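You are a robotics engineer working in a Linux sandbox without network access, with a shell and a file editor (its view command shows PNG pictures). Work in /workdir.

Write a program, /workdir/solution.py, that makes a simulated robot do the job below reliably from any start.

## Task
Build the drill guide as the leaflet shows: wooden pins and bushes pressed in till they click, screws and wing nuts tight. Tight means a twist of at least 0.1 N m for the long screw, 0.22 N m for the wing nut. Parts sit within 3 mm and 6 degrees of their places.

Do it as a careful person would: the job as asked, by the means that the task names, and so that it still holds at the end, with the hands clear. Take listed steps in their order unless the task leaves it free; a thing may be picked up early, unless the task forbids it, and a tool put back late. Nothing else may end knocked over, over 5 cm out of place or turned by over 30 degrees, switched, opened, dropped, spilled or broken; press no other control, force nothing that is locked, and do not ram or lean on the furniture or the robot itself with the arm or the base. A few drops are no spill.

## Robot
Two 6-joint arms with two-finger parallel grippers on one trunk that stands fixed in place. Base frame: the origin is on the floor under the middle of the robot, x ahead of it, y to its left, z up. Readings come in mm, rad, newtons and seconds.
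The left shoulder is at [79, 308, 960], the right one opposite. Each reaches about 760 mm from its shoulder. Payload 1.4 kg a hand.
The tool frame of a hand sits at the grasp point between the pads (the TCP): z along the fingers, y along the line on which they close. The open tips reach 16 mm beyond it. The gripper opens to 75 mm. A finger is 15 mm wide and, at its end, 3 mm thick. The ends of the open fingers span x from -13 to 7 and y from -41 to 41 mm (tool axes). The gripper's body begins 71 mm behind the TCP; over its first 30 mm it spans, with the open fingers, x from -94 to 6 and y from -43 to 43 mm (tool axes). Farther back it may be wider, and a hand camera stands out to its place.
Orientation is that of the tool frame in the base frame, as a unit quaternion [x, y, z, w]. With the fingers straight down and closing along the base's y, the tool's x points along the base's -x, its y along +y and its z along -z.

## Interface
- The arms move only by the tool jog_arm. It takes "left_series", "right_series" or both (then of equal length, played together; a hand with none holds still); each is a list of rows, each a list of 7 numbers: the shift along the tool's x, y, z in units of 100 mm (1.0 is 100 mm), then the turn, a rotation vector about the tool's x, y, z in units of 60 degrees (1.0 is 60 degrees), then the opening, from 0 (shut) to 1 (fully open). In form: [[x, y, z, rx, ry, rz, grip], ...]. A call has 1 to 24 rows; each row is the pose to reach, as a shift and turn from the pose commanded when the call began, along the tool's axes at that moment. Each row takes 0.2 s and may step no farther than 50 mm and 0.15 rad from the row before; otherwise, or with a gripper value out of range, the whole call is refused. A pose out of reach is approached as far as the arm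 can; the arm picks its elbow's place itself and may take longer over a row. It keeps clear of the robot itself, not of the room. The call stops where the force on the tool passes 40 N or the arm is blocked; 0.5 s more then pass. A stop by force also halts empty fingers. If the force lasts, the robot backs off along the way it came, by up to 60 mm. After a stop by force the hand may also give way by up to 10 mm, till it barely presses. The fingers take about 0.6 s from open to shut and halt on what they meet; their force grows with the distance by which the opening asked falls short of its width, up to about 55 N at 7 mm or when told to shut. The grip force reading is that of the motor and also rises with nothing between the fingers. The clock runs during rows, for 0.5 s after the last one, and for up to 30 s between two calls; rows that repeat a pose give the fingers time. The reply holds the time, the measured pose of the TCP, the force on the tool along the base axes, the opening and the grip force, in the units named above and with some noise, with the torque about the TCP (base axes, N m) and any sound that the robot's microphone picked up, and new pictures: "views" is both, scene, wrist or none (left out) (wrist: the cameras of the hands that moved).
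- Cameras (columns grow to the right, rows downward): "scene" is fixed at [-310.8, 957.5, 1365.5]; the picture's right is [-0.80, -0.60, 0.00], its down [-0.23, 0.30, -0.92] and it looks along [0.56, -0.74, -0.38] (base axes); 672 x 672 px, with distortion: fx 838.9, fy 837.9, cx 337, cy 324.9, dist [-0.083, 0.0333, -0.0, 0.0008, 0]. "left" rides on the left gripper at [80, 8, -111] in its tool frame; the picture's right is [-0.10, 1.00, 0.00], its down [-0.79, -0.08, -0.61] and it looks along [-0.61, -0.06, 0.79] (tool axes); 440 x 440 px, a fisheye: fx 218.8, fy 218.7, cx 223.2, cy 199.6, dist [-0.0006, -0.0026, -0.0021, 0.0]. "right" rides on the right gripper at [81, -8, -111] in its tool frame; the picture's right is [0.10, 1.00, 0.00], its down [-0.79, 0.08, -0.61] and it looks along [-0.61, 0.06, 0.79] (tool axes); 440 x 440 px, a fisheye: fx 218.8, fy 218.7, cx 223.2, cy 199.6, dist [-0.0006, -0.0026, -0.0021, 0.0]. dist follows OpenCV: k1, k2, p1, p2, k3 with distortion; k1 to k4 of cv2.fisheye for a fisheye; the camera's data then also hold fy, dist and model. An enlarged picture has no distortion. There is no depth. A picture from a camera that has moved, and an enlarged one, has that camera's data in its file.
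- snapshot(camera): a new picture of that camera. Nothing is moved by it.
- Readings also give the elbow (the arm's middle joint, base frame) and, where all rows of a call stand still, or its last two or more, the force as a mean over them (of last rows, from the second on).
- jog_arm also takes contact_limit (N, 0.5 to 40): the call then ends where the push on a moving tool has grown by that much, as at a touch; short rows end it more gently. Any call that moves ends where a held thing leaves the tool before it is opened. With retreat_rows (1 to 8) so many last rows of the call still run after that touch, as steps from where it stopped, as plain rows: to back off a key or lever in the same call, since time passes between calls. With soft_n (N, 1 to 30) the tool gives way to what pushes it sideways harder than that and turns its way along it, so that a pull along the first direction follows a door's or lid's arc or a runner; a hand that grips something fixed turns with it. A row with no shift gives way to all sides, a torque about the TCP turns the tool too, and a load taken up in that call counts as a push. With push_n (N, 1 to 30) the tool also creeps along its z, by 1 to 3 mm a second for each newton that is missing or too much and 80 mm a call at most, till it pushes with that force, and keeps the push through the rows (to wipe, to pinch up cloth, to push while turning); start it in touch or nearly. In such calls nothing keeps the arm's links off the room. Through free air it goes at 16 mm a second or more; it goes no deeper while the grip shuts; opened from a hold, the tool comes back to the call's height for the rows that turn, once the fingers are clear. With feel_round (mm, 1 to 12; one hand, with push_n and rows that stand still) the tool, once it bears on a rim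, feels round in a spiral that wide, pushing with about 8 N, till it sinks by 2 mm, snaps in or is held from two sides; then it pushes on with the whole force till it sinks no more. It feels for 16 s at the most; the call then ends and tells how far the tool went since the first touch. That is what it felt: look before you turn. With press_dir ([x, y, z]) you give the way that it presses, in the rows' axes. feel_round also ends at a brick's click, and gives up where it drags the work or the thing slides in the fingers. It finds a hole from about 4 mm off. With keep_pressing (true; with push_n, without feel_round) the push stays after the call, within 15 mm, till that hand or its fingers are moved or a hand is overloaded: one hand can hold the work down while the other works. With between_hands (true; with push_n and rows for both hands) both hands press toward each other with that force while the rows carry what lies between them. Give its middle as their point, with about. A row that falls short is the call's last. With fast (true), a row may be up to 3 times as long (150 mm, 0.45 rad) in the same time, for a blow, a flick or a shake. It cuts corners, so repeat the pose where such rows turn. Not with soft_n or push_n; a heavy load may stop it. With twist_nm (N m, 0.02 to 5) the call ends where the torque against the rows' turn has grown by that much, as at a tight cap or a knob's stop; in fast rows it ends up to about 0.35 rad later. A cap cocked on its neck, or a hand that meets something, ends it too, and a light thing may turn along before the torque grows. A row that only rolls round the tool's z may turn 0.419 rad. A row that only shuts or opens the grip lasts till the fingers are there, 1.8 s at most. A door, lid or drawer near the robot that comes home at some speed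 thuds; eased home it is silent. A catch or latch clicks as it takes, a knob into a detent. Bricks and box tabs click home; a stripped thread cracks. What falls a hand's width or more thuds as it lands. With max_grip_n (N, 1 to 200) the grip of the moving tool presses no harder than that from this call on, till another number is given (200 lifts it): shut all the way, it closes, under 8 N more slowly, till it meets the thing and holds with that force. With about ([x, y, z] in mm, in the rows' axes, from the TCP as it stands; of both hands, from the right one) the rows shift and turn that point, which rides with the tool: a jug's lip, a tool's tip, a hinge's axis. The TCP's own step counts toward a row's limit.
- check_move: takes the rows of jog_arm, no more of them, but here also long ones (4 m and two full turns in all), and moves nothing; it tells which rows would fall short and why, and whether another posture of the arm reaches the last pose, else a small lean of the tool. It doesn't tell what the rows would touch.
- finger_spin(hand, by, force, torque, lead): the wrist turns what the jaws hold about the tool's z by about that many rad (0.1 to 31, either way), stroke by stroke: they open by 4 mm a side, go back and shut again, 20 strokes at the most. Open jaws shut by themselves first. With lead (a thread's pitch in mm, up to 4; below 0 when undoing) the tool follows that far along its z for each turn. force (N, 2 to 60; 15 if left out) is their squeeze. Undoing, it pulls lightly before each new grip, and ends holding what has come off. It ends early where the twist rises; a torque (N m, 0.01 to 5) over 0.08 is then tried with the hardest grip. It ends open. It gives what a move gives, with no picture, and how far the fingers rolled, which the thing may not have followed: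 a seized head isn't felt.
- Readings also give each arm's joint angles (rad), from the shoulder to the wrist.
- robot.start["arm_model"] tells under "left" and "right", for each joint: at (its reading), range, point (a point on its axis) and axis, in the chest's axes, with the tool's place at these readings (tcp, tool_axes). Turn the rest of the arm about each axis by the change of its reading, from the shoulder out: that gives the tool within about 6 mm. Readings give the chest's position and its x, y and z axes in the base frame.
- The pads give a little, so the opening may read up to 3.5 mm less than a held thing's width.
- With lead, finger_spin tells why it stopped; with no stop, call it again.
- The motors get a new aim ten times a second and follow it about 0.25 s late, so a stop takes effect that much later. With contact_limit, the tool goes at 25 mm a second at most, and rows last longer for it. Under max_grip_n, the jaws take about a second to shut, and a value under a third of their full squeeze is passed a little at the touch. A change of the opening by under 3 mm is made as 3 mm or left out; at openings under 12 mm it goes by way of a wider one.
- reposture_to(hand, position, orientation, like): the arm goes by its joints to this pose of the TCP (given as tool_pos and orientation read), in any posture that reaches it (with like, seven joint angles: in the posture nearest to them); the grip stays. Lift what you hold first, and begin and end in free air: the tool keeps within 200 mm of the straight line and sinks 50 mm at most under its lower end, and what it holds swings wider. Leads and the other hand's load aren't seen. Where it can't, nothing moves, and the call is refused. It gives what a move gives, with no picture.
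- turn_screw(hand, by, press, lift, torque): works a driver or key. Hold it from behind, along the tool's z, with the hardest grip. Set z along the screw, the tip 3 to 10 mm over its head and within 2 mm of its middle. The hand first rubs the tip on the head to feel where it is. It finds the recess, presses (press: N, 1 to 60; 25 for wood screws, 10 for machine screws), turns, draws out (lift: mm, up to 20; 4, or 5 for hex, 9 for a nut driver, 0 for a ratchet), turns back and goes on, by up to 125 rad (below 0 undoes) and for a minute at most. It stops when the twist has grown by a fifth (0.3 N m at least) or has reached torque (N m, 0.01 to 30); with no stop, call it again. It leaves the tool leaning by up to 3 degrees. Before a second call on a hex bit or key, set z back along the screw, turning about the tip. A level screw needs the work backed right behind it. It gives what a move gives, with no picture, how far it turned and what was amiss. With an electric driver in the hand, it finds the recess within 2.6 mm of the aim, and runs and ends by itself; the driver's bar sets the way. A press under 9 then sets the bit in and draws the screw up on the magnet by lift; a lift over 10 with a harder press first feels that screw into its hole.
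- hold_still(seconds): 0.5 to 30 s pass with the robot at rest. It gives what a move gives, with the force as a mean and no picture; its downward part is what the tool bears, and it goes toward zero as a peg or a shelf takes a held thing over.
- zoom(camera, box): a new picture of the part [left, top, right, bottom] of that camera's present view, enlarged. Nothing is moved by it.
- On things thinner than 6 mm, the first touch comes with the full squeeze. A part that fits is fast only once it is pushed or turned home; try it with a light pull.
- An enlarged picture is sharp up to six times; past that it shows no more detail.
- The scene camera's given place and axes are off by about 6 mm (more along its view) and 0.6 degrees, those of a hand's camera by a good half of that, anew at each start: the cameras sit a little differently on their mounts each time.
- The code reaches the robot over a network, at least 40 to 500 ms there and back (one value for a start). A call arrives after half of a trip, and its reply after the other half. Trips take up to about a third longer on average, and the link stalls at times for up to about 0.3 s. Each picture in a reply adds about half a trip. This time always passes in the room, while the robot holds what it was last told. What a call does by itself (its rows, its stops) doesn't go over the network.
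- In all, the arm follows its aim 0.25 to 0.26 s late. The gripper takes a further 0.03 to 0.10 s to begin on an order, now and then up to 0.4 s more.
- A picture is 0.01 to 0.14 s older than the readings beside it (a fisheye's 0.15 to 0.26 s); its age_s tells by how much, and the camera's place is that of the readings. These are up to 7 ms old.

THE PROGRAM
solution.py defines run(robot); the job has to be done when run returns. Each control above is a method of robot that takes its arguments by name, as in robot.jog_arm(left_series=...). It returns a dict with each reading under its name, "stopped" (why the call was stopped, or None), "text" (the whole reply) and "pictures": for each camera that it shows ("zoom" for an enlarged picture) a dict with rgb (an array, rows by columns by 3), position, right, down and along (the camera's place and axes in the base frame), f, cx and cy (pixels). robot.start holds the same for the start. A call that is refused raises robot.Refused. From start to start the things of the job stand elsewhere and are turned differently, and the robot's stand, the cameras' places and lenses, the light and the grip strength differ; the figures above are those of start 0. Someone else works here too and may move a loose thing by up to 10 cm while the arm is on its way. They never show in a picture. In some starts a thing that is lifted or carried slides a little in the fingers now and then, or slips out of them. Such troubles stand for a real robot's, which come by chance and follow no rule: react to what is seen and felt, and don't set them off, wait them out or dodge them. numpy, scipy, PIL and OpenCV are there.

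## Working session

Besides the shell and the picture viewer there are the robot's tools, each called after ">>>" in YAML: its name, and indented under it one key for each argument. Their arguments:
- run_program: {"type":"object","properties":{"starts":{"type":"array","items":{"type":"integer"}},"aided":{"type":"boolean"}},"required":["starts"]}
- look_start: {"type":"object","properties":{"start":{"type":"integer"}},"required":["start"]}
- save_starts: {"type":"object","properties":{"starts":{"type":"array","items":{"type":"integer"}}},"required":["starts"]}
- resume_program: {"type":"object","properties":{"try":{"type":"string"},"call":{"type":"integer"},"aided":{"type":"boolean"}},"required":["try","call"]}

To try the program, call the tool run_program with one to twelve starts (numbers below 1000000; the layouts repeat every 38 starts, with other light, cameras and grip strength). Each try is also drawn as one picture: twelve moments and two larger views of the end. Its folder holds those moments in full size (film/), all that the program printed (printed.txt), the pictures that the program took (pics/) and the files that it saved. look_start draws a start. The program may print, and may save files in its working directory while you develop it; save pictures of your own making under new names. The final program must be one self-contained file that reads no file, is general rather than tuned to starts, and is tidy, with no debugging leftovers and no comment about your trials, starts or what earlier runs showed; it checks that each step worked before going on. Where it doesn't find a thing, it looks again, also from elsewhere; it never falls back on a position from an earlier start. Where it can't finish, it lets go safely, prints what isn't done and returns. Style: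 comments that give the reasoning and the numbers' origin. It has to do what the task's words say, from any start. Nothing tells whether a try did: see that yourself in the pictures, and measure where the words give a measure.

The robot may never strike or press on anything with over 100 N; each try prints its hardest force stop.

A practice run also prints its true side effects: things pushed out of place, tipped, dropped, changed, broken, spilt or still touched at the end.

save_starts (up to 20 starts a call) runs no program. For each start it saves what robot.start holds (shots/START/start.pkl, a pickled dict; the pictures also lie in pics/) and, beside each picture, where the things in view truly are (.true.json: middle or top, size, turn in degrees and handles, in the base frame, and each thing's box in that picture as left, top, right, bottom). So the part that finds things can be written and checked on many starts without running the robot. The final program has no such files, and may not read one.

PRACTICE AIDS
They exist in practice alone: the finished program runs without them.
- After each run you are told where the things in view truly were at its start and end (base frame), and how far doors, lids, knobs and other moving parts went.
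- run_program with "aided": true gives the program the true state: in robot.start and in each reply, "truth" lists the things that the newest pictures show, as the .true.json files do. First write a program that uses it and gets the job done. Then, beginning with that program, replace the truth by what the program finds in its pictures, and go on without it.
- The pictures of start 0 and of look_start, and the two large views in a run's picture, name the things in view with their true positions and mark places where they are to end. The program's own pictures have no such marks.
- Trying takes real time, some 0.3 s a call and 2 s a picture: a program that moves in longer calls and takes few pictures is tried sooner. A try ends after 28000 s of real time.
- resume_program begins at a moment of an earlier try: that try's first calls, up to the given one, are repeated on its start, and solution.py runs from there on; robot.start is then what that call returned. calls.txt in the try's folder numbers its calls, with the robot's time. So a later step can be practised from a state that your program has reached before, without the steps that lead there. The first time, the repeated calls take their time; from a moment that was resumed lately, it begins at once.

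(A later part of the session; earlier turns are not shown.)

```bash
cd /workdir && cat src/70_handling.py src/75_seating.py
```

```text
# ======================================================================================
# Taking and putting
# ======================================================================================

HOVER = 22.0  # mm over a grasp: the fingers do not hide the part yet
TIP = np.array([2.0, 0, 17])  # in the tool's frame: what touches first at a usual lean
SURE = 0.33  # the bare mat bears a part's edges out to 0.25 at the most
SURE_SLAB = 0.48  # the mat's edge and grain can pass for the long sides of a slab
SLABS = ("board", "fence", "plate")


def slab_fit(solid, T, views, cover=(), reach=3.0, pivot=None):
    return fit(solid, T, views, freedom((3 * X, 3 * Y, 0.4 * Z), (0.02 * Z,)), reach, cover, pivot)


def look_at(cell, arm, thing, least=SURE):
    """Updates a part's pose from close by. False where it is not there."""
    if thing.kind in SLABS:
        view, cover, least = arm.snapshot(), neighbours(cell, thing, thing.middle), SURE_SLAB
        guesses = [thing.pose @ flat_pose(0, 0, 0, yaw) for yaw in np.radians((-3, -1.5, 0, 1.5, 3))]
        T = search(thing.solid, guesses, [view], grid(10, 1.5), cover, most=200)[0]
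        T, support = slab_fit(thing.solid, T, [view], cover)
    elif thing.seat:
        return measure(cell, arm, thing) is not None
    else:
        view = arm.close_up(place(thing.pose, thing.solid.corners), 12)
        T, support = recognise(cell, thing.kind, thing.middle, [view], view_grid(view, thing.middle, 9, 0.8, 0.55), thing)
    note("look", thing.kind, (view, thing.solid, T), support, place(T, thing.solid.middle) - thing.middle, tilt_of(T))
    if support > least:
        cell.move(thing, nearest_alike(thing.kind, T, thing.pose))
    return support > least


def come_down(arm, thing, goal, floor):
    """Lowers the open hand to a grasp, and returns that grasp as it turns out.

    Where a pad has to meet the part very low, or the part is thin, it feels for the floor. If
    that is lower than was thought, the part is that much farther along the ray it was seen on.
    """
    ray = thing.middle - (arm.pose() @ arm.eye())[:3, 3]
    arm.follow(arm.line(shifted(goal, 4 * Z), 6))
    arm.trim(shifted(goal, 4 * Z), up=4.5)
    room = place(goal, finger_points(arm.opening))[:, 2].min() - floor
    low = place(goal, 12 * Z)[2] - abs(goal[2, 1]) * arm.opening - floor < 6.5
    error = lower(arm, goal, room + 6 if low or thing.kind == "washer" else 0, 1.8) - room
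    if arm.bearing() - arm.free < 1.8:
        arm.trim(goal, 1.5, 1.8)
        return goal
    note("floor", error, room)
    goal = shifted(goal, -ray / ray[2] * error * (abs(error) < 6))
    level = arm.pose()[2, 3] - goal[2, 3] + 0.7 if low else max(arm.pose()[2, 3] - goal[2, 3], 0)
    if np.hypot(*(goal - arm.pose())[:2, 3]) > 2 or not low:  # leaning fingers also skid forward as they touch
        arm.relax()
        arm.trim(shifted(goal, level * Z), 1.5, 1.5 if low else 1.0, 3 if low else 5)
        if low:
            lower(arm, shifted(goal, level * Z), 3, 1.8, touching=True)
    return goal


def lower(arm, goal, depth, most, touching=False):
    """Goes down past `goal` by up to `depth`, holding its x and y, till something bears `most` N.

    Returns how far below the goal the tool has come. Unless it may be touching already, its
    first readings tell what force is read with nothing borne.
    """
    readings = [arm.bearing()]
    for _ in range(30):
        if not touching:
            arm.free = np.median(readings[:3])
        miss, load = goal[:3, 3] - arm.pose()[:3, 3], readings[-1] - arm.free
        sunk = miss[2] - FLEX * max(load, 0)
        note("lower", miss, load)
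        if sunk > depth - 0.7 or load > most:
            break
        across = np.clip(miss * (0.7, 0.7, 0), -2, 2)
        # In free air a step of the aim goes straight down; in touch it has to be a straight force.
        stopped = (arm.nudge(push=min(1.5 + load / 3, 0.7 + most - load), wait=1) if load > 1.8
                   else arm.nudge(across - Z * min(depth - sunk + 0.5, 3.0 if sunk < 3 else 5.0), wait=1))
        if stopped:
            raise Trouble(f"the {arm.name} hand was stopped on its way down: {stopped}")
        readings.append(arm.bearing())
    return sunk


def take(cell, thing, grasp):
    """Takes a part with a planned grasp. False where the part turns out to lie otherwise."""
    arm, expected = grasp.arm, thing.pose
    cell.travel(arm, shifted(grasp.pose, HOVER * Z), grasp.opening)
    if not look_at(cell, arm, thing):
        raise Lost(thing, "is not where it was seen")
    goal = thing.pose @ inverse(expected) @ grasp.pose
    if gap(goal, grasp.pose)[0] > 8 or gap(goal, grasp.pose)[1] > 0.12 or np.isinf(cramp(cell.obstacles(thing), arm, shifted(goal, 1.5 * Z), arm.opening)):
        return False
    goal = come_down(arm, thing, goal, floor_at(cell, thing.middle[None], thing)[0])
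    before = arm.pose()
    # Shut in two steps, the fingers do not flick away a part that they have caught badly.
    width = arm.grip(grasp.width - 6)
    if arm.opening and width > grasp.width - 4:
        width = arm.grip(0)
    note("grip", width, grasp.width, (inverse(goal) @ before)[:3, 3], (inverse(before) @ arm.pose())[:3, 3])
    if not grasp.width - 4 < width < grasp.width + 2.5:
        thing.failures += 1
        let_go(cell, arm, grasp.opening)
        if thing.failures % 4 == 3 and not thing.seat:
            raise Lost(thing, "is not felt where it is seen")
        return False
    # The pads centre the part; along and across them it is where the hand came to rest.
    arm.held, arm.hold = thing, pose((inverse(blend(before, arm.pose(), 0.5)) @ goal)[:3, 3] * (1, 0, 1)) @ grasp.hold
    arm.span, arm.taken_from = width, goal @ grasp.hold
    arm.rise(26)
    if thing.seat and arm.bearing() - arm.free < -5:
        arm.follow([before])
        let_go(cell, arm, grasp.opening)
        raise Trouble(f"the {thing.kind} does not come out of its seat")
    thing.seat = None
    return True


def let_go(cell, arm, opening):
    """Opens the fingers and gets clear. If one is under the part, it is first drawn out like a spatula."""
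    arm.relax()
    under = abs(arm.pose()[2, 1]) > 0.7
    thing, arm.held = arm.held, None
    if thing and thing.kind == "screw":  # let go from the full squeeze, its thin shank springs out sideways
        for width, force in ((0, 12), (0, 3), (arm.span + 5.5, 200)):
            arm.grip(width, max_grip_n=force)
    arm.grip(arm.span + 6 if thing and under else opening)
    if thing:
        thing.pose = arm.pose() @ arm.hold
    if under:
        arm.follow([shifted(arm.pose(), unit(arm.pose()[:3, 2] * (1, 1, 0)) * -way) for way in range(4, 25, 4)])
    arm.rise(HOVER - 2)


def put_down(cell, arm, target, opening):
    """Sets the held part down on a level top, by touch. One that has slipped may hang lower than is known."""
    thing = arm.held
    doubt = 14 * thing.lost
    cell.travel(arm, shifted(target @ inverse(arm.hold), (10 + doubt) * Z))
    if not thing.lost:
        look_in_hand(arm, arm.snapshot() if thing.kind in SLABS else arm.close_up(place(arm.pose() @ arm.hold, thing.solid.corners), 12))
    goal = target @ inverse(arm.hold)
    arm.follow(arm.line(shifted(goal, (4 + doubt) * Z), 3))
    lower(arm, goal, 10 + doubt, 2.2 + WEIGHTS.get(thing.kind, 0))
    let_go(cell, arm, opening)
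    if thing.kind in RIGHTS_ITSELF and tilt_of(thing.pose) < 35:
        thing.pose = swung(thing.pose, thing.pose[:3, 3], unit(np.cross(thing.pose[:3, 2], Z)) * np.radians(tilt_of(thing.pose)))
    thing.pose = let_down(cell, thing.kind, thing.pose, thing)


def look_in_hand(arm, view, afresh=True):
    """Updates the hold from a picture, and returns how well that bears it out.

    afresh: the part has been carried, so it may have slid down or turned between the pads.
    """
    solid, T = arm.held.solid, view.tool @ arm.hold
    closing, pad = view.tool[:3, 1], place(view.tool, 11 * Z)
    level = unit(np.cross(closing, Z))
    # Seen end on, a part hardly shows its tilt: fit after fit would let that drift if it were left as free.
    shifts, tilt = ((2 * Z, 2.5 * unit(pad - view.eye)), 0.015) if afresh else ((), 0.004)
    free = freedom((*shifts, 0.6 * level, 0.5 * closing), (tilt * closing, tilt * level, 0.02 * Z))
    guesses = [(T, 0)]
    if afresh:
        # Of the slides between the pads that look alike, the likeliest: 3 mm up or down are as likely as 1.4 mm level.
        upward = unit(np.cross(place(T, solid.middle) - view.eye, closing))
        slide = 3 ** 2 * upward[2] * Z + 1.4 ** 2 * (upward @ level) * level
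        slides = np.array([up * slide / np.sqrt(slide @ upward) + side * closing
                           for up in np.arange(-2.4, 2.5, 0.16) for side in (-1, -0.5, 0, 0.5, 1)])
        guesses += [(search(solid, [swung(T, pad, closing * angle)], [view], slides, most=200)[0], 0.02 + 0.6 * abs(angle))
                    for angle in (0, -0.06, 0.06, -0.13, 0.13)]
    fits = [(*fit(solid, guess, [view], free, 1.2 if afresh else 0.6, pivot=pad), doubt) for guess, doubt in guesses]
    T, support, _ = max(fits, key=lambda result: result[1] - result[2])
    note("in hand", arm.held.kind, (view, solid, T), support, (T - view.tool @ arm.hold)[:3, 3], np.degrees(turn_vector(inverse(arm.hold) @ inverse(view.tool) @ T)))
    if afresh and support < SURE:
        raise Lost(arm.held, "does not sit in the fingers as it was taken")
    arm.hold = inverse(view.tool) @ T
    return support


# ======================================================================================
# Setting a part into its seat
# ======================================================================================

class Seat:
    """Where a part belongs, in the board's frame.

    travel: how far it goes down after it has met the rim of its hole, or the top of its peg.
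    caught: from that depth on it cannot tip out any more. early: how much sooner than at the
    bottom the hand may let go.
    """

    def __init__(self, kind, position, travel, caught, early, push=6):
        self.kind, self.local, self.travel, self.caught, self.early = kind, pose(position), travel, caught, early
        self.push, self.entered, self.depth = push, 3.5 if kind in SLABS else 1.3, travel - early + 2

    def mouth(self, cell):
        """The middle of the hole's rim, or of the peg's top."""
        return place(cell.board.pose @ self.local, self.travel * Z)

    def poses(self, cell):
        """All poses in which the part is right."""
        T = cell.board.pose @ self.local
        return T @ SPINS if self.kind in ROUND or self.kind == "wing nut" else np.array(flips(self.kind, T))

    def places(self, cell, thing):
        return Places(cell, thing, self.poses(cell), early=self.early,
                      measure=turning_strain if self.kind == "wing nut" else fine_strain)


# The leaflet's steps 2 to 10, in its order.
SEATS = ([Seat("pin", (40, y, 9), 12, 5, 2, 14) for y in (48, -48)]
         + [Seat("fence", (40, 0, 21), 32, 8, 1, 8), Seat("plate", (30, 0, 41), 12, 5, 1, 9)]
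         + [Seat("screw", (40, y, 15), 38, 8, 24) for y in (80, -80)]
         + [Seat("red bush" if i % 2 else "blue bush", (17, 96 - 32 * i, 42), 11, 5, 0) for i in range(7)]
         + [Seat("stop block", (-0.4, y, 21), 29, 14, 1) for y in (155, -155)]
         + [Seat("washer", (0, y, 41), 9, 3, 4.5) for y in (155, -155)]
         + [Seat("wing nut", (0, y, 43), 7, 1.5, 3) for y in (155, -155)]
         + [Seat("index pin", (41, 0, 42), 11, 4, 2)])
ON_PLATE = ("screw", "blue bush", "red bush", "index pin")


def fit_work(cell, seat, views, reach):
    """Fits what a seat is part of; the whole work is moved with it. Returns how well the pictures bear that out.

    Only what is fast and rigid with the seat is fitted; all else just hides things.
    Its height is left as it is: the arm knows that better than a picture's scale tells it.
    """
    board, arm, point = cell.board, views[0].arm, seat.mouth(cell)
    rigid = ("plate", *ON_PLATE) if seat.kind in ON_PLATE else ("board", "pin", "fence", "washer")
    members = [thing for thing in cell.things if thing.kind in rigid and (thing.fast or thing is board)]
    solid = Solid.joined([(thing.solid, inverse(board.pose) @ thing.pose) for thing in members])
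    solid.middle = place(inverse(board.pose), point)
    if arm.held:
        arm.held.pose = views[0].tool @ arm.hold
    cover = [(thing.solid, thing.pose) for thing in cell.things if thing not in members
             and np.linalg.norm(thing.middle - point) < thing.solid.radius + 90]
    T = search(solid, [board.pose], views, view_grid(views[-1], point, reach, reach / 8, 0), cover, most=200)[0]
    T, support = fit(solid, T, views, freedom((3 * X, 3 * Y), (0.012 * Z,)), max(reach / 4, 0.8), cover)
    note("work", seat.kind, (views[-1], solid, T), support, place(T, solid.middle) - point, np.degrees(heading(T[:3, 0])))
    if support > SURE_SLAB:
        cell.move(board, T)
    return support


def sight_work(cell, seat, views, reach=7.0):
    """Updates the work's pose from pictures of a seat. Where they leave doubt, a wide picture decides."""
    before = seat.mouth(cell)
    if fit_work(cell, seat, views, reach) < 0.7:
        views = [views[0].arm.snapshot(), views[-1]]
        seek_work(cell, views[:1])
        if fit_work(cell, seat, views, 5) < SURE_SLAB:
            raise Lost(cell.board, "does not show where it was seen")
    if np.linalg.norm(seat.mouth(cell) - before) > 18:
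        raise Trouble("the board has moved")


class Setting:
    """A held part on its way into its seat, where it is to lie in the pose `target`."""

    SPOTS = grid(4, 0.4)

    def __init__(self, cell, arm, seat, target):
        self.cell, self.arm, self.seat, self.thing = cell, arm, seat, arm.held
        self.board = cell.board
        self.local = inverse(self.board.pose) @ target
        self.touch = 2.2 + WEIGHTS.get(seat.kind, 0)  # N
        self.felt = np.zeros(3)  # by so much a touch has shown the pictures to be off
        self.tried = np.zeros((0, 3))  # where, beside the hole as it is seen, the part has come down
        self.support = 0.0  # with which the part last showed in the fingers
        self.lead = 0.5 * unit((target[:3, 3] - arm.base()) * (1, 1, 0))  # how far from its aim it lands

    def entry(self):
        """The part's pose where it meets the rim of its hole, or the top of its peg."""
        return shifted(self.board.pose @ self.local, self.seat.travel * Z)

    def mouth(self):
        """The tool's pose for that."""
        return shifted(self.entry() @ inverse(self.arm.hold), self.felt)

    def likeliest_spot(self):
        """The hole is within some 1.5 mm of where it is seen, and mostly takes a part that lands within 1 mm."""
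        def near(points):
            return np.exp(-0.5 * ((self.SPOTS[:, None] - points) ** 2).sum(-1))

        belief = np.exp(-0.5 * (self.SPOTS ** 2).sum(1) / 1.5 ** 2) * (1 - 0.8 * near(self.tried)).prod(1)
        return self.SPOTS[(near(self.SPOTS) @ belief).argmax()]

    def picture(self):
        return self.arm.close_up(place(self.arm.pose() @ self.arm.hold, self.thing.solid.corners), 16)

    def first_look(self, offset):
        self.cell.travel(self.arm, shifted(self.mouth(), offset))
        views = [self.arm.snapshot()] + ([] if self.thing.kind in SLABS else [self.picture()])
        self.support = look_in_hand(self.arm, views[-1])
        sight_work(self.cell, self.seat, views)

    def feel_level(self):
        """Sets the part down beside its seat, to learn where along the camera's ray it is held.

        One camera cannot tell a part that is lower from one that is nearer; a touch can.
        """
        arm, obstacles = self.arm, self.cell.obstacles()
        # Only across the ray is the part's place sure enough for it to miss the hole.
        across = unit(np.cross((self.entry() - self.mouth() @ arm.eye())[:3, 3], Z))
        aside = max(6 * across, -6 * across, key=lambda v: obstacles.around(arm, shifted(self.mouth(), v), arm.width()))
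        self.first_look(14 * Z + aside)
        beside = shifted(self.mouth(), aside)
        arm.follow(arm.line(shifted(beside, 6 * Z), 6))
        arm.trim(shifted(beside, 6 * Z), 1.5, 5)
        depth = lower(arm, beside, 10, self.touch)
        ray = (beside @ arm.hold - beside @ arm.eye())[:3, 3]
        note("felt", depth, arm.bearing() - arm.free)
        if depth < -7:
            raise Lost(self.thing, "touches sooner than it could as it was taken")
        self.felt = self.felt - ray / ray[2] * depth

    def try_mouth(self, spot):
        """Comes down on the seat from just above. Returns where it lands, and how deep it goes at a light touch.

        Returns no place where the last touch has shifted the part in the fingers.
        """
        arm = self.arm
        if self.thing.kind in SLABS:
            # A slab would hide the pins, so it is looked at on their near side.
            self.first_look(12 * Z - 42 * self.board.pose[:3, 0])
            arm.follow(arm.line(shifted(self.mouth(), 8 * Z), 8))
        else:
            arm.follow([shifted(arm.pose(), 4 * Z), shifted(self.mouth(), 4 * Z)])
            view = self.picture()
            if look_in_hand(arm, view, afresh=False) < 0.65 * self.support:
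                return None, 0
            sight_work(self.cell, self.seat, [view], 3.5)
        aim = shifted(self.mouth(), spot - self.lead)
        arm.trim(shifted(aim, 4 * Z), 0.7, 5, 3)
        depth = lower(arm, aim, self.seat.depth, self.touch)
        landed = (arm.pose() - self.mouth())[:3, 3] * (1, 1, 0)
        note("hop", (arm.pose() - self.mouth())[:3, 3], depth, spot, self.lead)
        self.tried = np.vstack([self.tried, landed])
        self.lead = np.clip(self.lead + 0.6 * (landed - spot), -2.5, 2.5)
        return shifted(self.mouth(), landed), depth

    def catch_thread(self):
        """Turns a nut on the stud's end under a light push, then tries it with a light pull."""
        arm, start, obstacles = self.arm, self.arm.pose(), self.cell.obstacles()
        stroke = [swung(start, (start @ arm.hold)[:3, 3], -Z * np.radians(STEP * i)) for i in range(24)]
        stroke[1:] = itertools.takewhile(lambda T: arm.slack(T) > 0.05 and obstacles.around(arm, T, 40) > 0, stroke[1:])
        arm.send([arm.aim_for(T, push=3) for T in stroke], twist_nm=0.4)
        end = arm.pose()
        arm.follow([shifted(end, height * Z) for height in (3, 6, 9)])  # 9 mm pull with about 3 N
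        note("caught", len(stroke), (end - start)[:3, 3], (arm.pose() - end)[:3, 3], arm.bearing() - arm.free, (self.picture(),))
        if arm.pose()[2, 3] < end[2, 3] + 4:
            arm.follow([end])
            return True
        arm.follow([shifted(T, 9 * Z) for T in stroke[::-1]])
        return False

    def pass_fence(self, hole):
        """A stop block has only 1 mm to spare beside the fence. From its top it is lifted, drawn back and turned a little."""
        arm = self.arm
        for yaw in np.radians((0, 2, -2, 4, -4)):
            goal = shifted(swung(hole, (hole @ arm.hold)[:3, 3], yaw * Z), -2 * self.board.pose[:3, 0])
            arm.follow([shifted(goal, -4 * Z)])
            depth = lower(arm, goal, self.seat.caught + 2, self.touch + 1, touching=True)
            note("fence", yaw, depth, (arm.pose() - self.mouth())[:3, 3])
            if depth > self.seat.caught:
                break
        return shifted(arm.pose(), depth * Z), depth

    def set_in(self):
        """Returns whether the part has gone in so far that it cannot tip out.

        The arm is too soft to slide a part to its hole (it sticks, then jumps), so each try
        comes from above.
        """
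        if self.thing.kind not in SLABS:
            self.feel_level()
        for attempt in range(6):
            hole, depth = self.try_mouth(self.likeliest_spot() if attempt else np.zeros(3))
            if hole is None:
                break
            if self.thing.kind == "wing nut":
                if self.catch_thread():
                    return True
                continue
            if self.thing.kind == "stop block" and 6 < depth < self.seat.caught:
                hole, depth = self.pass_fence(hole)
            if depth > self.seat.entered:
                depth = lower(self.arm, hole, self.seat.depth, self.seat.push, touching=True)
                note("pushed", (self.arm.pose() - self.mouth())[:3, 3], depth, (self.picture(),))
            if self.seat.entered < depth < self.seat.caught:
                self.arm.wiggle(5, 9)
                depth = lower(self.arm, hole, self.seat.depth, self.seat.push, touching=True)
                note("wiggled", (self.arm.pose() - self.mouth())[:3, 3], depth, (self.picture(),))
            if depth > self.seat.caught:
                return True
        self.arm.rise(12)
        return False


def reach_for(cell, point, tip, opening, *without, onward=0 * Z):
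    """The arm, and its pose, that most easily puts a point of the tool on a point of the bench and moves on from there."""
    obstacles, best = cell.obstacles(*without), (np.inf, None, None)
    axes = [hand_axes(yaw, lean) for yaw in range(-120, 121, 15) for lean in range(-15, 61, 5)]
    tools = np.array([pose(point - R @ tip, R) for R in axes])
    for arm in cell.arms:
        costs = (strain(arm, tools) + strain(arm, pose(onward) @ tools)) / 2
        for i in np.argsort(costs)[:60]:
            if costs[i] < best[0]:
                best = min(best, (costs[i] + cramp(obstacles, arm, tools[i], opening), arm, tools[i]), key=lambda b: b[0])
    if best[1] is None:
        raise NoWay(f"no hand gets at the place {point.round()}")
    return best[1:]


def measure(cell, arm, thing):
    """Updates the pose of a part in its seat. Returns how high (mm) it stands, or None where it does not show."""
    board, seat, solid = cell.board, thing.seat, thing.solid
    local = inverse(board.pose) @ nearest_alike(thing.kind, board.pose @ seat.local, thing.pose)
    view = arm.snapshot() if thing.kind in SLABS else arm.close_up(place(board.pose @ local, solid.corners), 16)
    sight_work(cell, seat, [view])
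    home, cover = board.pose @ local, neighbours(cell, thing, thing.middle)
    guesses = [home @ flat_pose(0, 0, 0, yaw) for yaw in np.radians(np.arange(-90, 90, 7.5) if thing.kind == "wing nut" else [0])]
    T = search(solid, guesses, [view], np.outer(np.arange(-2, seat.travel + 1, 0.4), Z), cover, most=200)[0]
    free = freedom((3 * Z, 0.3 * X, 0.3 * Y), (0.02 * X, 0.02 * Y, 0.05 * Z))
    T, support = fit(solid, T, [view], free, 1, cover, pivot=seat.mouth(cell))
    if support < SURE_SLAB and thing.kind in ("screw", "stop block"):  # these may be stuck askew or beside their place
        guesses = [shifted(home, height * Z) for height in np.arange(6, seat.travel, 3)]
        guesses = search(solid, guesses, [view], grid(10, 0.8), cover, most=200)
        fits = [fit(solid, guess, [view], freedom(2 * np.eye(3), 0.05 * np.eye(3)), 1.5, cover) for guess in guesses]
        T, support = max([(T, support + 0.1)] + fits, key=lambda result: result[1])
        support -= 0.1
    note("high", thing.kind, (view, solid, T), support, (T - home)[:3, 3])
    if support < 0.42:
        return None
    thing.pose = T
    return (T - home)[2, 3]


def height_of(cell, arm, thing):
    height = measure(cell, arm, thing)
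    if height is None:
        raise Trouble(f"the {thing.kind} does not show in its seat")
    return height


def press(cell, thing, force):
    """Presses on a part's top with the fingertips, till it clicks or bears `force`. Returns its height then."""
    # The tips stand either side of a bush's bore and of a stud.
    opening, tip = {"blue bush": 9, "red bush": 9, "stop block": 14, "washer": 14}.get(thing.kind, 0), TIP

    def top():
        return place(thing.pose, thing.solid.high[2] * Z)

    arm, T = reach_for(cell, top(), tip, opening, thing)
    cell.travel(arm, shifted(T, 12 * Z), 24)
    height_of(cell, arm, thing)
    arm.grip(opening)
    T = shifted(T, top() - place(T, tip))
    arm.follow(arm.line(shifted(T, 3 * Z), 4))
    arm.trim(shifted(T, 3 * Z), 1.0, 5)
    lower(arm, T, 8, 2.2)
    arm.heard = ""
    for _ in range(16):
        load = arm.bearing() - arm.free
        note("push", (arm.pose() - T)[:3, 3], load)
        # The robot stops a push at 40 N, but a quarter of a second late: a last quick step gets past that.
        step = force + 1.5 - load if load > 28 else min(4, force + 1.5 - load)
        if "snap" in arm.heard or load > force or arm.nudge(push=step, rows=2, wait=0):
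            break
    note("pressed", (arm.close_up([top(), top() - 20 * Z], 16),))
    arm.follow([blend(arm.pose(), shifted(T, 12 * Z), share) for share in (0.3, 0.6, 1)])
    arm.grip(24)
    thing.clicked = "snap" in arm.heard
    return height_of(cell, arm, thing)
```

```bash
cd /workdir && cat src/78_turning.py src/80_staging.py src/85_board.py
```

```text
# ======================================================================================
# Turning screws and nuts
# ======================================================================================

STEP = 7.5  # degrees of a stroke per row: half a turn is one call


def stroke_for(cell, thing, centre, opening, span, tip=TIP):
    """The arm and the tool poses of an easy clockwise stroke of the fingertips round a point.

    The more the hand leans, the farther it reaches, but the less of its pads is on the part.
    """
    obstacles, best = cell.obstacles(thing), (-np.inf, None, None)
    for arm, lean in itertools.product(cell.arms, (10, 16, 22, 28)):
        tools = np.array([pose(centre - R @ tip, R) for R in (hand_axes(yaw, lean) for yaw in np.arange(200, -200, -STEP))])
        slacks = arm.slack(tools)
        free = [slack > 0.08 and not arm.is_barred(T) and obstacles.around(arm, shifted(T, 3 * Z), opening) > 0.2
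                for T, slack in zip(tools, slacks)]
        for first in range(len(tools)):
            count = min((free[first:] + [False]).index(False), round(span / STEP) + 1)
            worth = count - lean + 10 * min(slacks[first:first + count].min(initial=1), 0.3)
            if count > 5 and worth > best[0]:
                best = worth, arm, tools[first:first + count]
    if best[1] is None:
        raise NoWay(f"no hand can turn the {thing.kind}")
    return best[1:]


def pivot_of(start, end):
    """The upright axis round which one pose has turned into another."""
    motion = end @ inverse(start)
    return np.r_[np.linalg.solve(np.eye(2) - motion[:2, :2], motion[:2, 3] + motion[:2, 2] * start[2, 3]), 0]


def tighten_screw(cell, thing):
    """Turns a screw by its head, with the fingertips on the plate, till it will go no farther.

    The pads slip on the head at about 0.14 N m. That is over the twist that is asked and
    does the thread no harm, so the screw is tight once strokes meet 0.1 N m near their start.
    """
    under_head = thing.seat.mouth(cell)
    arm, tools = stroke_for(cell, thing, under_head, 20, 160)
    cell.travel(arm, shifted(tools[0], 20 * Z), 24)
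    height_of(cell, arm, thing)
    axis = thing.seat.mouth(cell)
    tools = pose(axis - under_head) @ tools
    arm.opening = 20
    arm.follow(arm.line(shifted(tools[0], 7 * Z), 5))
    arm.trim(shifted(tools[0], 7 * Z), up=4)
    tools = pose(-Z * lower(arm, tools[0], 5, 1.8)) @ tools
    drift, stops = np.zeros(3), 0
    for _ in range(26):  # the thread takes six turns
        pressed = pose(drift - 1.5 * Z) @ tools
        if arm.grip(0) < 2:
            break
        start = arm.pose()
        stopped = arm.follow(pressed[1:], wait=0, twist_nm=0.1)
        reached = int(np.argmin([gap(arm.pose(), T)[1] for T in tools]))
        note("stroke", arm.width(), reached, drift, (start - tools[0])[:3, 3], (arm.pose() - tools[reached])[:3, 3], arm.bearing(), bool(stopped))
        if arm.width() < 2:
            break
        stops = stops + 1 if stopped and reached < 6 and arm.width() > 8 else 0  # the head reads 9.3 mm
        if stopped:
            arm.follow(pressed[reached:reached + 4])
        elif reached > 11:  # the head has led the hand round its true axis
            drift = np.clip(drift + 0.6 * (pivot_of(start, arm.pose()) - axis * (1, 1, 0) - drift), -3, 3)
        if stops == 3:
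            break
        arm.grip(20)
        first = shifted(tools[0], drift)
        arm.follow([*(pose(drift - 1.5 * Z) @ tools)[reached:0:-2], shifted(first, -1.5 * Z)], fast=True)
        arm.trim(first, 1.5, 9, 2)
        if arm.pose()[2, 3] > first[2, 3] + 1:
            lower(arm, first, 0.5, 1.8)
    arm.grip(20)
    arm.rise(20)
    return stops == 3 and height_of(cell, arm, thing) < 2


def tighten_nut(cell, thing):
    """Turns a wing nut down till it takes about 0.45 N m, twice what is asked.

    The fingers shut on the hub and drive the wings with their edges, which they meet 25 degrees
    past square. Where the hand cannot go back so far, shutting them turns the nut on by itself.
    """
    board, tip = cell.board, np.array([-1.0, 0, 17])
    centre = place(board.pose @ thing.seat.local, 5 * Z)
    arm, tools = stroke_for(cell, thing, centre, 48, 180, tip)
    span, first = STEP * (len(tools) - 1), shifted(tools[0], -centre)

    def tool(angle, height):
        axis = place(board.pose @ thing.seat.local, (5 + height) * Z)
        return swung(shifted(first, axis), axis, -Z * np.radians(angle))

    def sweep(start, end, height):
        return [tool(angle, height) for angle in np.linspace(start, end, int(np.ceil(abs(end - start) / STEP)) + 2)[1:]]

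    def turned(T):
        return (np.degrees(heading(first[:3, 1]) - heading(T[:3, 1])) + 90) % 360 - 90

    cell.travel(arm, tool(0, 26), 50)
    for _ in range(20):  # the thread takes five turns
        height = height_of(cell, arm, thing)
        angle = np.clip((turned(thing.pose) + 110 + 45) % 180 - 45, 0, span)
        arm.follow(sweep(0, angle, height + 5))
        arm.trim(tool(angle, height), 1.2, 2, 3)
        width = arm.grip(0)
        arm.follow(sweep(angle, span, height - 0.5), wait=1, twist_nm=0.3)
        start = angle  # DEV
        angle = turned(arm.pose())
        while arm.twist() < 0.58 and angle < span - 3:  # the roll joint's friction is 0.1 N m of that
            angle += 6
            arm.follow([tool(angle, height - 0.5)])
        tight = arm.twist() >= 0.58
        note("stroke", height, start, width, angle, (arm.pose() - tool(angle, height))[:3, 3], arm.bearing(), arm.twist(), arm.read("ft_torque")[2], arm.width())
        arm.follow([arm.pose()])
        arm.grip(50)
        if tight:
            break
        arm.follow(sweep(turned(arm.pose()), 0, height + 8)[::-2][::-1], fast=True)
    arm.rise(26)
    return tight and height_of(cell, arm, thing) < 2


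# ======================================================================================
# Getting a part into a hand that can build it in
# ======================================================================================

# Tilts (degrees) from which a part settles upright when it is let go: at most 60 % of what would tip it.
RIGHTS_ITSELF = {"wing nut": (0, -14, 14, -28, 28), "blue bush": (0, -7, 7), "red bush": (0, -7, 7)}


def free_spots(cell, thing):
    """Places for a small part on the mat or on the board's near strip, and how crowded or risky each is."""
    board = cell.board
    pieces = [place(other.pose, part) for other in cell.things if other is not thing for part in other.solid.parts
              if part is not board.solid.parts[0]] + FURNITURE + cell.lane
    on_mat = block(np.arange(MAT_X[0] + 45, 600, 25), np.arange(MAT_Y[0] + 60, MAT_Y[1] - 30, 25), (MAT,))
    on_board = place(board.pose, block((-38,), np.arange(-100, 101, 25), (21,)))[:0 if board.lost else None]
    rooms = read_plan(distance_plan(pieces + board.pieces), on_mat), read_plan(distance_plan(pieces), on_board)
    points, room = np.vstack([on_mat, on_board]), np.concatenate(rooms) - thing.solid.radius
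    brink = np.maximum(1 - (points[:, 0] - MAT_X[0]) / 100, 0)  # what rolls off the table is gone for good
    return points[room > 8], (2 * np.maximum(1 - room / 40, 0) ** 2 + 4 * brink ** 2)[room > 8]


def upright_stands(cell, thing, seat):
    """Places where a part may stand and wait, each costed by how easily it then gets to its seat."""
    points, crowding = free_spots(cell, thing)
    goal = seat.poses(cell)[:1, :3, 3]
    costs = crowding + np.min([ease(arm, points) + ease(arm, goal, fine_strain) for arm in cell.arms], 0)
    good = np.argsort(costs)[:60]
    poses, totals = [], []
    for tilt, yaw in itertools.product(RIGHTS_ITSELF.get(thing.kind, (0,)), range(0, 360, 30)):
        T = resting(cell, thing.kind, points[0], tilt, yaw, thing)
        poses += [shifted(T, point - points[0]) for point in points[good]]
        totals += list(costs[good] + abs(tilt) / 12)
    return Places(cell, thing, poses, totals, early=1.5 * (thing.kind == "wing nut"))


def lying_stands(cell, thing, places):
    """Places where a part may lie and wait, each costed by the grasp that then takes it to `places`.

    Its heading matters: a block has to end square to the fence, and a part that is to end
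    upright has to be taken with the hand leaning far over.
    """
    points, crowding = free_spots(cell, thing)
    shape = resting(cell, thing.kind, Z * TABLE, {"screw": 86, "stop block": 0}.get(thing.kind, 90), 0, thing)
    moves = np.array([flat_pose(*(point - Z * TABLE), yaw) for point in points for yaw in np.arange(24) * np.pi / 12])
    tools, parts, widths, costs = candidates(Thing(thing.kind, shape), (0,))
    usable = np.nonzero((costs < 0.7) & (lowest_of_hand(tools, widths) > TABLE + 0.3))[0]
    onward = []
    for arm in cell.arms:
        holds = [(i, inverse(tools[i]) @ parts[i]) for i in usable]
        holds.sort(key=lambda pair: costs[pair[0]] + places.bounds(arm, pair[1]).min())
        options = ((arm, i, costs[i] + places.best(arm, hold, widths[i] + 6)[0]) for i, hold in holds[:80])
        onward += itertools.islice((option for option in options if np.isfinite(option[2])), 8)
    if not onward:
        return None
    totals = np.array([np.where(places.obstacles.under_body(moves @ tools[i]), cost + strain(arm, moves @ tools[i]), np.inf)
                       for arm, i, cost in onward]) + np.repeat(crowding, 24)
    fetching = np.min([ease(arm, points) + ease(arm, thing.middle[None]) for arm in cell.arms], 0)
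    good = np.argsort(totals.min(0) + np.repeat(fetching, 24))[:500]

    def later(n):
        k = good[n // 2]
        arm, i, _ = onward[totals[:, k].argmin()]
        return cramp(places.obstacles, arm, moves[k] @ tools[i], widths[i] + 10)

    # Rolled over it lies the same, but can be put there from another hold.
    poses = [moves[k] @ shape @ flat_pose(0, 0, 0, roll) for k in good for roll in (0, np.pi)]
    return Places(cell, thing, poses, np.repeat(totals.min(0)[good], 2), later=later)


def stands_aside(cell, thing, lying, early=2):
    """Places for a part that is only to be out of the way: upright if that can be, else as in the pose `lying`."""
    points, crowding = free_spots(cell, thing)
    costs = crowding + np.min([ease(arm, points) + ease(arm, thing.middle[None]) for arm in cell.arms], 0)
    good, poses, totals = np.argsort(costs)[:25], [], []
    upright = [] if thing.kind in ("pin", "screw") else [(np.eye(4), 0)]
    for (T, cost), spin in itertools.product(upright + [(lying, 3)], SPINS[::2]):
        T = let_down(cell, thing.kind, pose(points[0], spin[:3, :3] @ T[:3, :3]) @ pose(-thing.solid.middle), thing)
        poses += [shifted(T, point - points[0]) for point in points[good]]
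        totals += list(costs[good] + cost)
    return Places(cell, thing, poses, totals, early=early)


def set_aside(cell, arm):
    """Puts the held part down wherever its hold allows, if need be from a few mm up. A slab goes back to where it lay."""
    thing, target = arm.held, None
    thing.pose = arm.pose() @ arm.hold
    for early in (2, 8, 20):
        if target is None and thing.kind not in SLABS:
            target = stands_aside(cell, thing, arm.taken_from, early).best(arm, arm.hold, arm.width() + 6)[1]
    try:
        put_down(cell, arm, arm.taken_from if target is None else target, arm.width() + 10)
    except NoWay:  # then it is left on whatever is below it
        lower(arm, arm.pose(), 140, 2.2 + WEIGHTS.get(thing.kind, 0))
        let_go(cell, arm, arm.width() + 10)
        thing.lost = True


def move_to(cell, thing, places):
    """Takes a part and puts it down in one of the places. False where no hand can do that."""
    for _ in range(6):
        grasp = choose_grasp(cell, thing, places) or choose_grasp(cell, thing, places, SKEWS)
        if grasp is None:
            return False
        if take(cell, thing, grasp):
            put_down(cell, grasp.arm, places.best(grasp.arm, grasp.hold, grasp.width + 6)[1], grasp.width + 10)
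            thing.failures = 0
            if not look_at(cell, grasp.arm, thing):
                raise Lost(thing, "does not lie as it was put down")
            return True
    raise Trouble(f"the {thing.kind} could not be taken")


def free_up(cell, thing):
    """For a part that cannot be got any farther: moves it as it lies, or else a neighbour that hems it in."""
    room = distance_plan(thing.pieces)
    near = sorted((other for other in cell.loose() if read_plan(room, other.middle) < 70), key=lambda other: read_plan(room, other.middle))
    for other in near:
        if move_to(cell, other, stands_aside(cell, other, other.pose)):
            break


def plan(cell, thing, seat, moves, skews=(0,)):
    """The next move of a part: a grasp, its places, and whether they are the seat. None if there is none.

    moves: how often it has been put down already. Each time makes another one less welcome.
    """
    # A washer that has been laid flat is hard to take again.
    options, bother = [], 2.5 + 3 * moves - 2 * thing.failures + 4 * (thing.kind == "washer")

    def consider(places, extra, last=False):
        grasp = places and choose_grasp(cell, thing, places, skews)
        if grasp:
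            options.append((grasp.cost + extra, grasp, places, last))

    def wanting(level):
        return not options or min(option[0] for option in options) > level

    places = seat.places(cell, thing)
    consider(places, 0, last=True)
    if thing.kind not in SLABS + ("screw", "stop block") and wanting(bother):
        places = upright_stands(cell, thing, seat)
        consider(places, bother)
        bother += 2.5
    if thing.kind not in SLABS + ("washer",) and wanting(bother + 5):
        consider(lying_stands(cell, thing, places), bother)
    note("plan", thing.kind, thing.middle, round(tilt_of(thing.pose)), [(round(float(o[0]), 1), o[1].arm.name[0], round(lean_of(o[1].pose)), o[3]) for o in options])
    return min(options, key=lambda option: option[0])[1:] if options else None


def deliver(cell, thing, seat):
    """Brings a part, by as many moves as it takes, into the fingers that will set it in.

    Returns that arm, and the pose in which it can best set the part in.
    """
    moves = 0
    for _ in range(12):
        step = plan(cell, thing, seat, moves) or plan(cell, thing, seat, moves, SKEWS)
        if step is None:
            free_up(cell, thing)
            step = plan(cell, thing, seat, moves)
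        if step is None:
            thing.failures += 1
            raise NoWay(f"no hand gets the {thing.kind} at {thing.middle.round()} to its seat")
        grasp, places, last = step
        if take(cell, thing, grasp):
            arm = grasp.arm
            target = places.best(arm, arm.hold, grasp.width + 6)[1] if last else None
            if target is None:
                target = places.best(arm, grasp.hold, grasp.width + 6)[1]
            if last:
                return arm, target
            put_down(cell, arm, target, grasp.width + 12)
            moves, thing.failures = moves + 1, 0
    raise Trouble(f"the {thing.kind} could not be taken")



# ======================================================================================
# Drawing the board into reach
# ======================================================================================

STUDS = np.array([(0, 155, 38), (0, -155, 38)], float)  # where the pads take them, in the board's frame
FINGER_ROOM = 16.0  # mm beside a slab: for a finger, its play and the error of putting down


def beyond_reach(cell, T):
    """By how much (mm) the worst seat is beyond easy reach with the board at T.

    Up to 515 mm from its foot an arm leans its hand by under 15 degrees; to turn it by half a
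    turn there, as a nut needs, it has to be nearer.
    """
    seats = place(T, [seat.local[:3, 3] for seat in SEATS])
    distances = np.min([np.hypot(*(seats - arm.base())[:, :2].T) for arm in cell.arms], 0)
    return (distances - [480 if seat.kind == "wing nut" else 515 for seat in SEATS]).max()


def work_place(cell):
    """Where the board is to stand: no nearer than it has to be, and by a way clear of racks and washers."""
    room, board = distance_plan(FURNITURE + [lathe((36, z), x=x, y=y) for x, y, z in WASHER_PLACES]), cell.board

    def clear(T):
        return all(read_plan(room, place(blend(board.pose, T, share), board.solid.skin)).min() > 12 for share in (1, 0.75, 0.5))

    poses = [flat_pose(x, y, MAT) for x in range(395, 580, 5) for y in range(-180, -30, 5)]
    return min(filter(clear, poses), default=board.pose,
               key=lambda T: max(beyond_reach(cell, T), 0) + 0.1 * gap(T, board.pose)[0])


def towed(T, stud, point):
    """The board's pose once a stud is drawn to a point: the other end follows like a trailer's axle."""
    for hitch in np.linspace(place(T, stud), point, 12):
        T = flat_pose(0, 0, MAT, heading((hitch - place(T, stud * (1, -1, 1))) * np.sign(stud[1])) - np.pi / 2)
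        T = shifted(T, (hitch - place(T, stud)) * (1, 1, 0))
    return T


def free_pull(cell, stud, goal):
    """The shift by which a stud can be drawn towards its place before the board is askew or near something."""
    board, riders = cell.board, cell.on_board()
    room = np.minimum(distance_plan([piece for thing in cell.things if thing not in riders for piece in thing.pieces]),
                      distance_plan(FURNITURE) + FINGER_ROOM - 6)
    least = min(read_plan(room, place(board.pose, board.solid.skin)).min() - 1, FINGER_ROOM)
    most = max(abs(heading(board.pose[:3, 0])), np.radians(9))
    start, shift = place(board.pose, stud), np.zeros(3)
    for point in np.linspace(start, place(goal, stud), 50):
        T = towed(board.pose, stud, point)
        if abs(heading(T[:3, 0])) > most + 0.001 or read_plan(room, place(T, board.solid.skin)).min() < least:
            break
        shift = (point - start) * (1, 1, 0)
    return shift


def pull(cell, stud, shift):
    """Draws the board along by one of its studs."""
    board, pad = cell.board, 10 * Z
    start = place(board.pose, stud)
    arm, T = reach_for(cell, start, pad, 22, onward=shift)
    cell.travel(arm, shifted(T, 30 * Z), 22)
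    if not look_at(cell, arm, board):
        raise Lost(board, "is not where it was seen")
    there = shifted(T, place(board.pose, stud) - start)
    arm.follow(arm.line(there, 5))
    arm.trim(there, 1.5, 3)
    if 4 < arm.grip(0) < 10:
        # The aim is a little high: the board's end had better hang in the fingers than be pressed on the mat.
        end = shifted(T, shift + 2 * Z)
        if not arm.follow(arm.line(end, 6)):
            arm.trim(end, 2.5, 6, 2)
        note("pulled", shift, (arm.pose() - end)[:3, 3], arm.width(), arm.read("contact_force"))
        arm.follow([shifted(arm.pose(), Z * min(T[2, 3] - arm.pose()[2, 3], 0))])
        cell.move(board, towed(board.pose, stud, place(arm.pose(), pad)))
    let_go(cell, arm, 26)
    if not look_at(cell, arm, board):
        raise Lost(board, "has not followed the hand")


def clear_away(cell, corners):
    """Takes the small parts off a stretch of the mat."""
    room = distance_plan([corners])
    for thing in cell.loose():
        on_mat = np.vstack(thing.pieces)[:, 2].min() < MAT + 5
        if on_mat and read_plan(room, np.vstack(thing.pieces)).min() < FINGER_ROOM + 2:
            move_to(cell, thing, stands_aside(cell, thing, thing.pose))


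def front_place(cell, slab, y):
    """The free place for a slab that is nearest the mat's front edge, if that gains 10 mm; else None."""
    others = [piece for other in cell.things if other.kind in SLABS and other is not slab for piece in other.pieces]
    room, half = distance_plan(others + FURNITURE), slab.solid.high[0]
    for x in np.arange(MAT_X[0] - 5 + half, slab.pieces[0][:, 0].max() - half - 10, 2):
        if read_plan(room, place(flat_pose(x, y, MAT), slab.solid.skin)).min() > FINGER_ROOM:
            return flat_pose(x, y, MAT)
    return None


def make_way(cell, goal):
    """Moves the plate or the fence out of the board's way. False where neither can give more room.

    The plate fits on the board, before the pins and best between the studs; the fence does not.
    """
    slabs = [slab for kind in ("plate", "fence") for slab in cell.all(kind) if slab not in cell.on_board()]
    options = [(slab, cell.board.pose @ pose((-39, y, 21))) for slab in slabs if slab.kind == "plate" for y in (0, -80, 80)]
    options += [(slab, front_place(cell, slab, goal[1, 3])) for slab in slabs]
    for slab, T in options:
        if T is not None and slab_in_reach(cell, T):
            clear_away(cell, place(T, slab.solid.corners))
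            if move_to(cell, slab, Places(cell, slab, flips(slab.kind, T))):
                return True
    return False


def slab_in_reach(cell, T):
    """A slab is gripped across, so the hand cannot lean forward to reach it: 510 mm ahead is the limit."""
    return T[0, 3] - np.mean([arm.base()[0] for arm in cell.arms]) < 510


def bring_board(cell):
    """Draws the board to where the hands can work on it, or as far as the fence lying before it needs.

    While the fence's seat is in reach, fence and plate are left lying: built in, they are out of the way.
    """
    board, goal = cell.board, work_place(cell)
    if beyond_reach(cell, board.pose) < max(beyond_reach(cell, goal), 0) + 20:
        return
    way = np.vstack([place(T, board.solid.corners) for T in (board.pose, goal)])
    cell.lane = [np.vstack([way, place(goal, board.solid.corners) * (0, 1, 1) + X * MAT_X[0]])]
    for _ in range(24):
        if np.linalg.norm(place(board.pose, STUDS) - place(goal, STUDS), axis=1).max() < 14:
            break
        clear_away(cell, np.vstack([place(T, board.solid.corners) for T in (board.pose, goal)]))
        stud, shift = max(((stud, free_pull(cell, stud, goal)) for stud in STUDS), key=lambda pair: np.linalg.norm(pair[1]))
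        if np.linalg.norm(shift) > 7:
            pull(cell, stud, shift)
        elif slab_in_reach(cell, board.pose @ pose((65, 0, 0))) or not make_way(cell, goal):
            break
```

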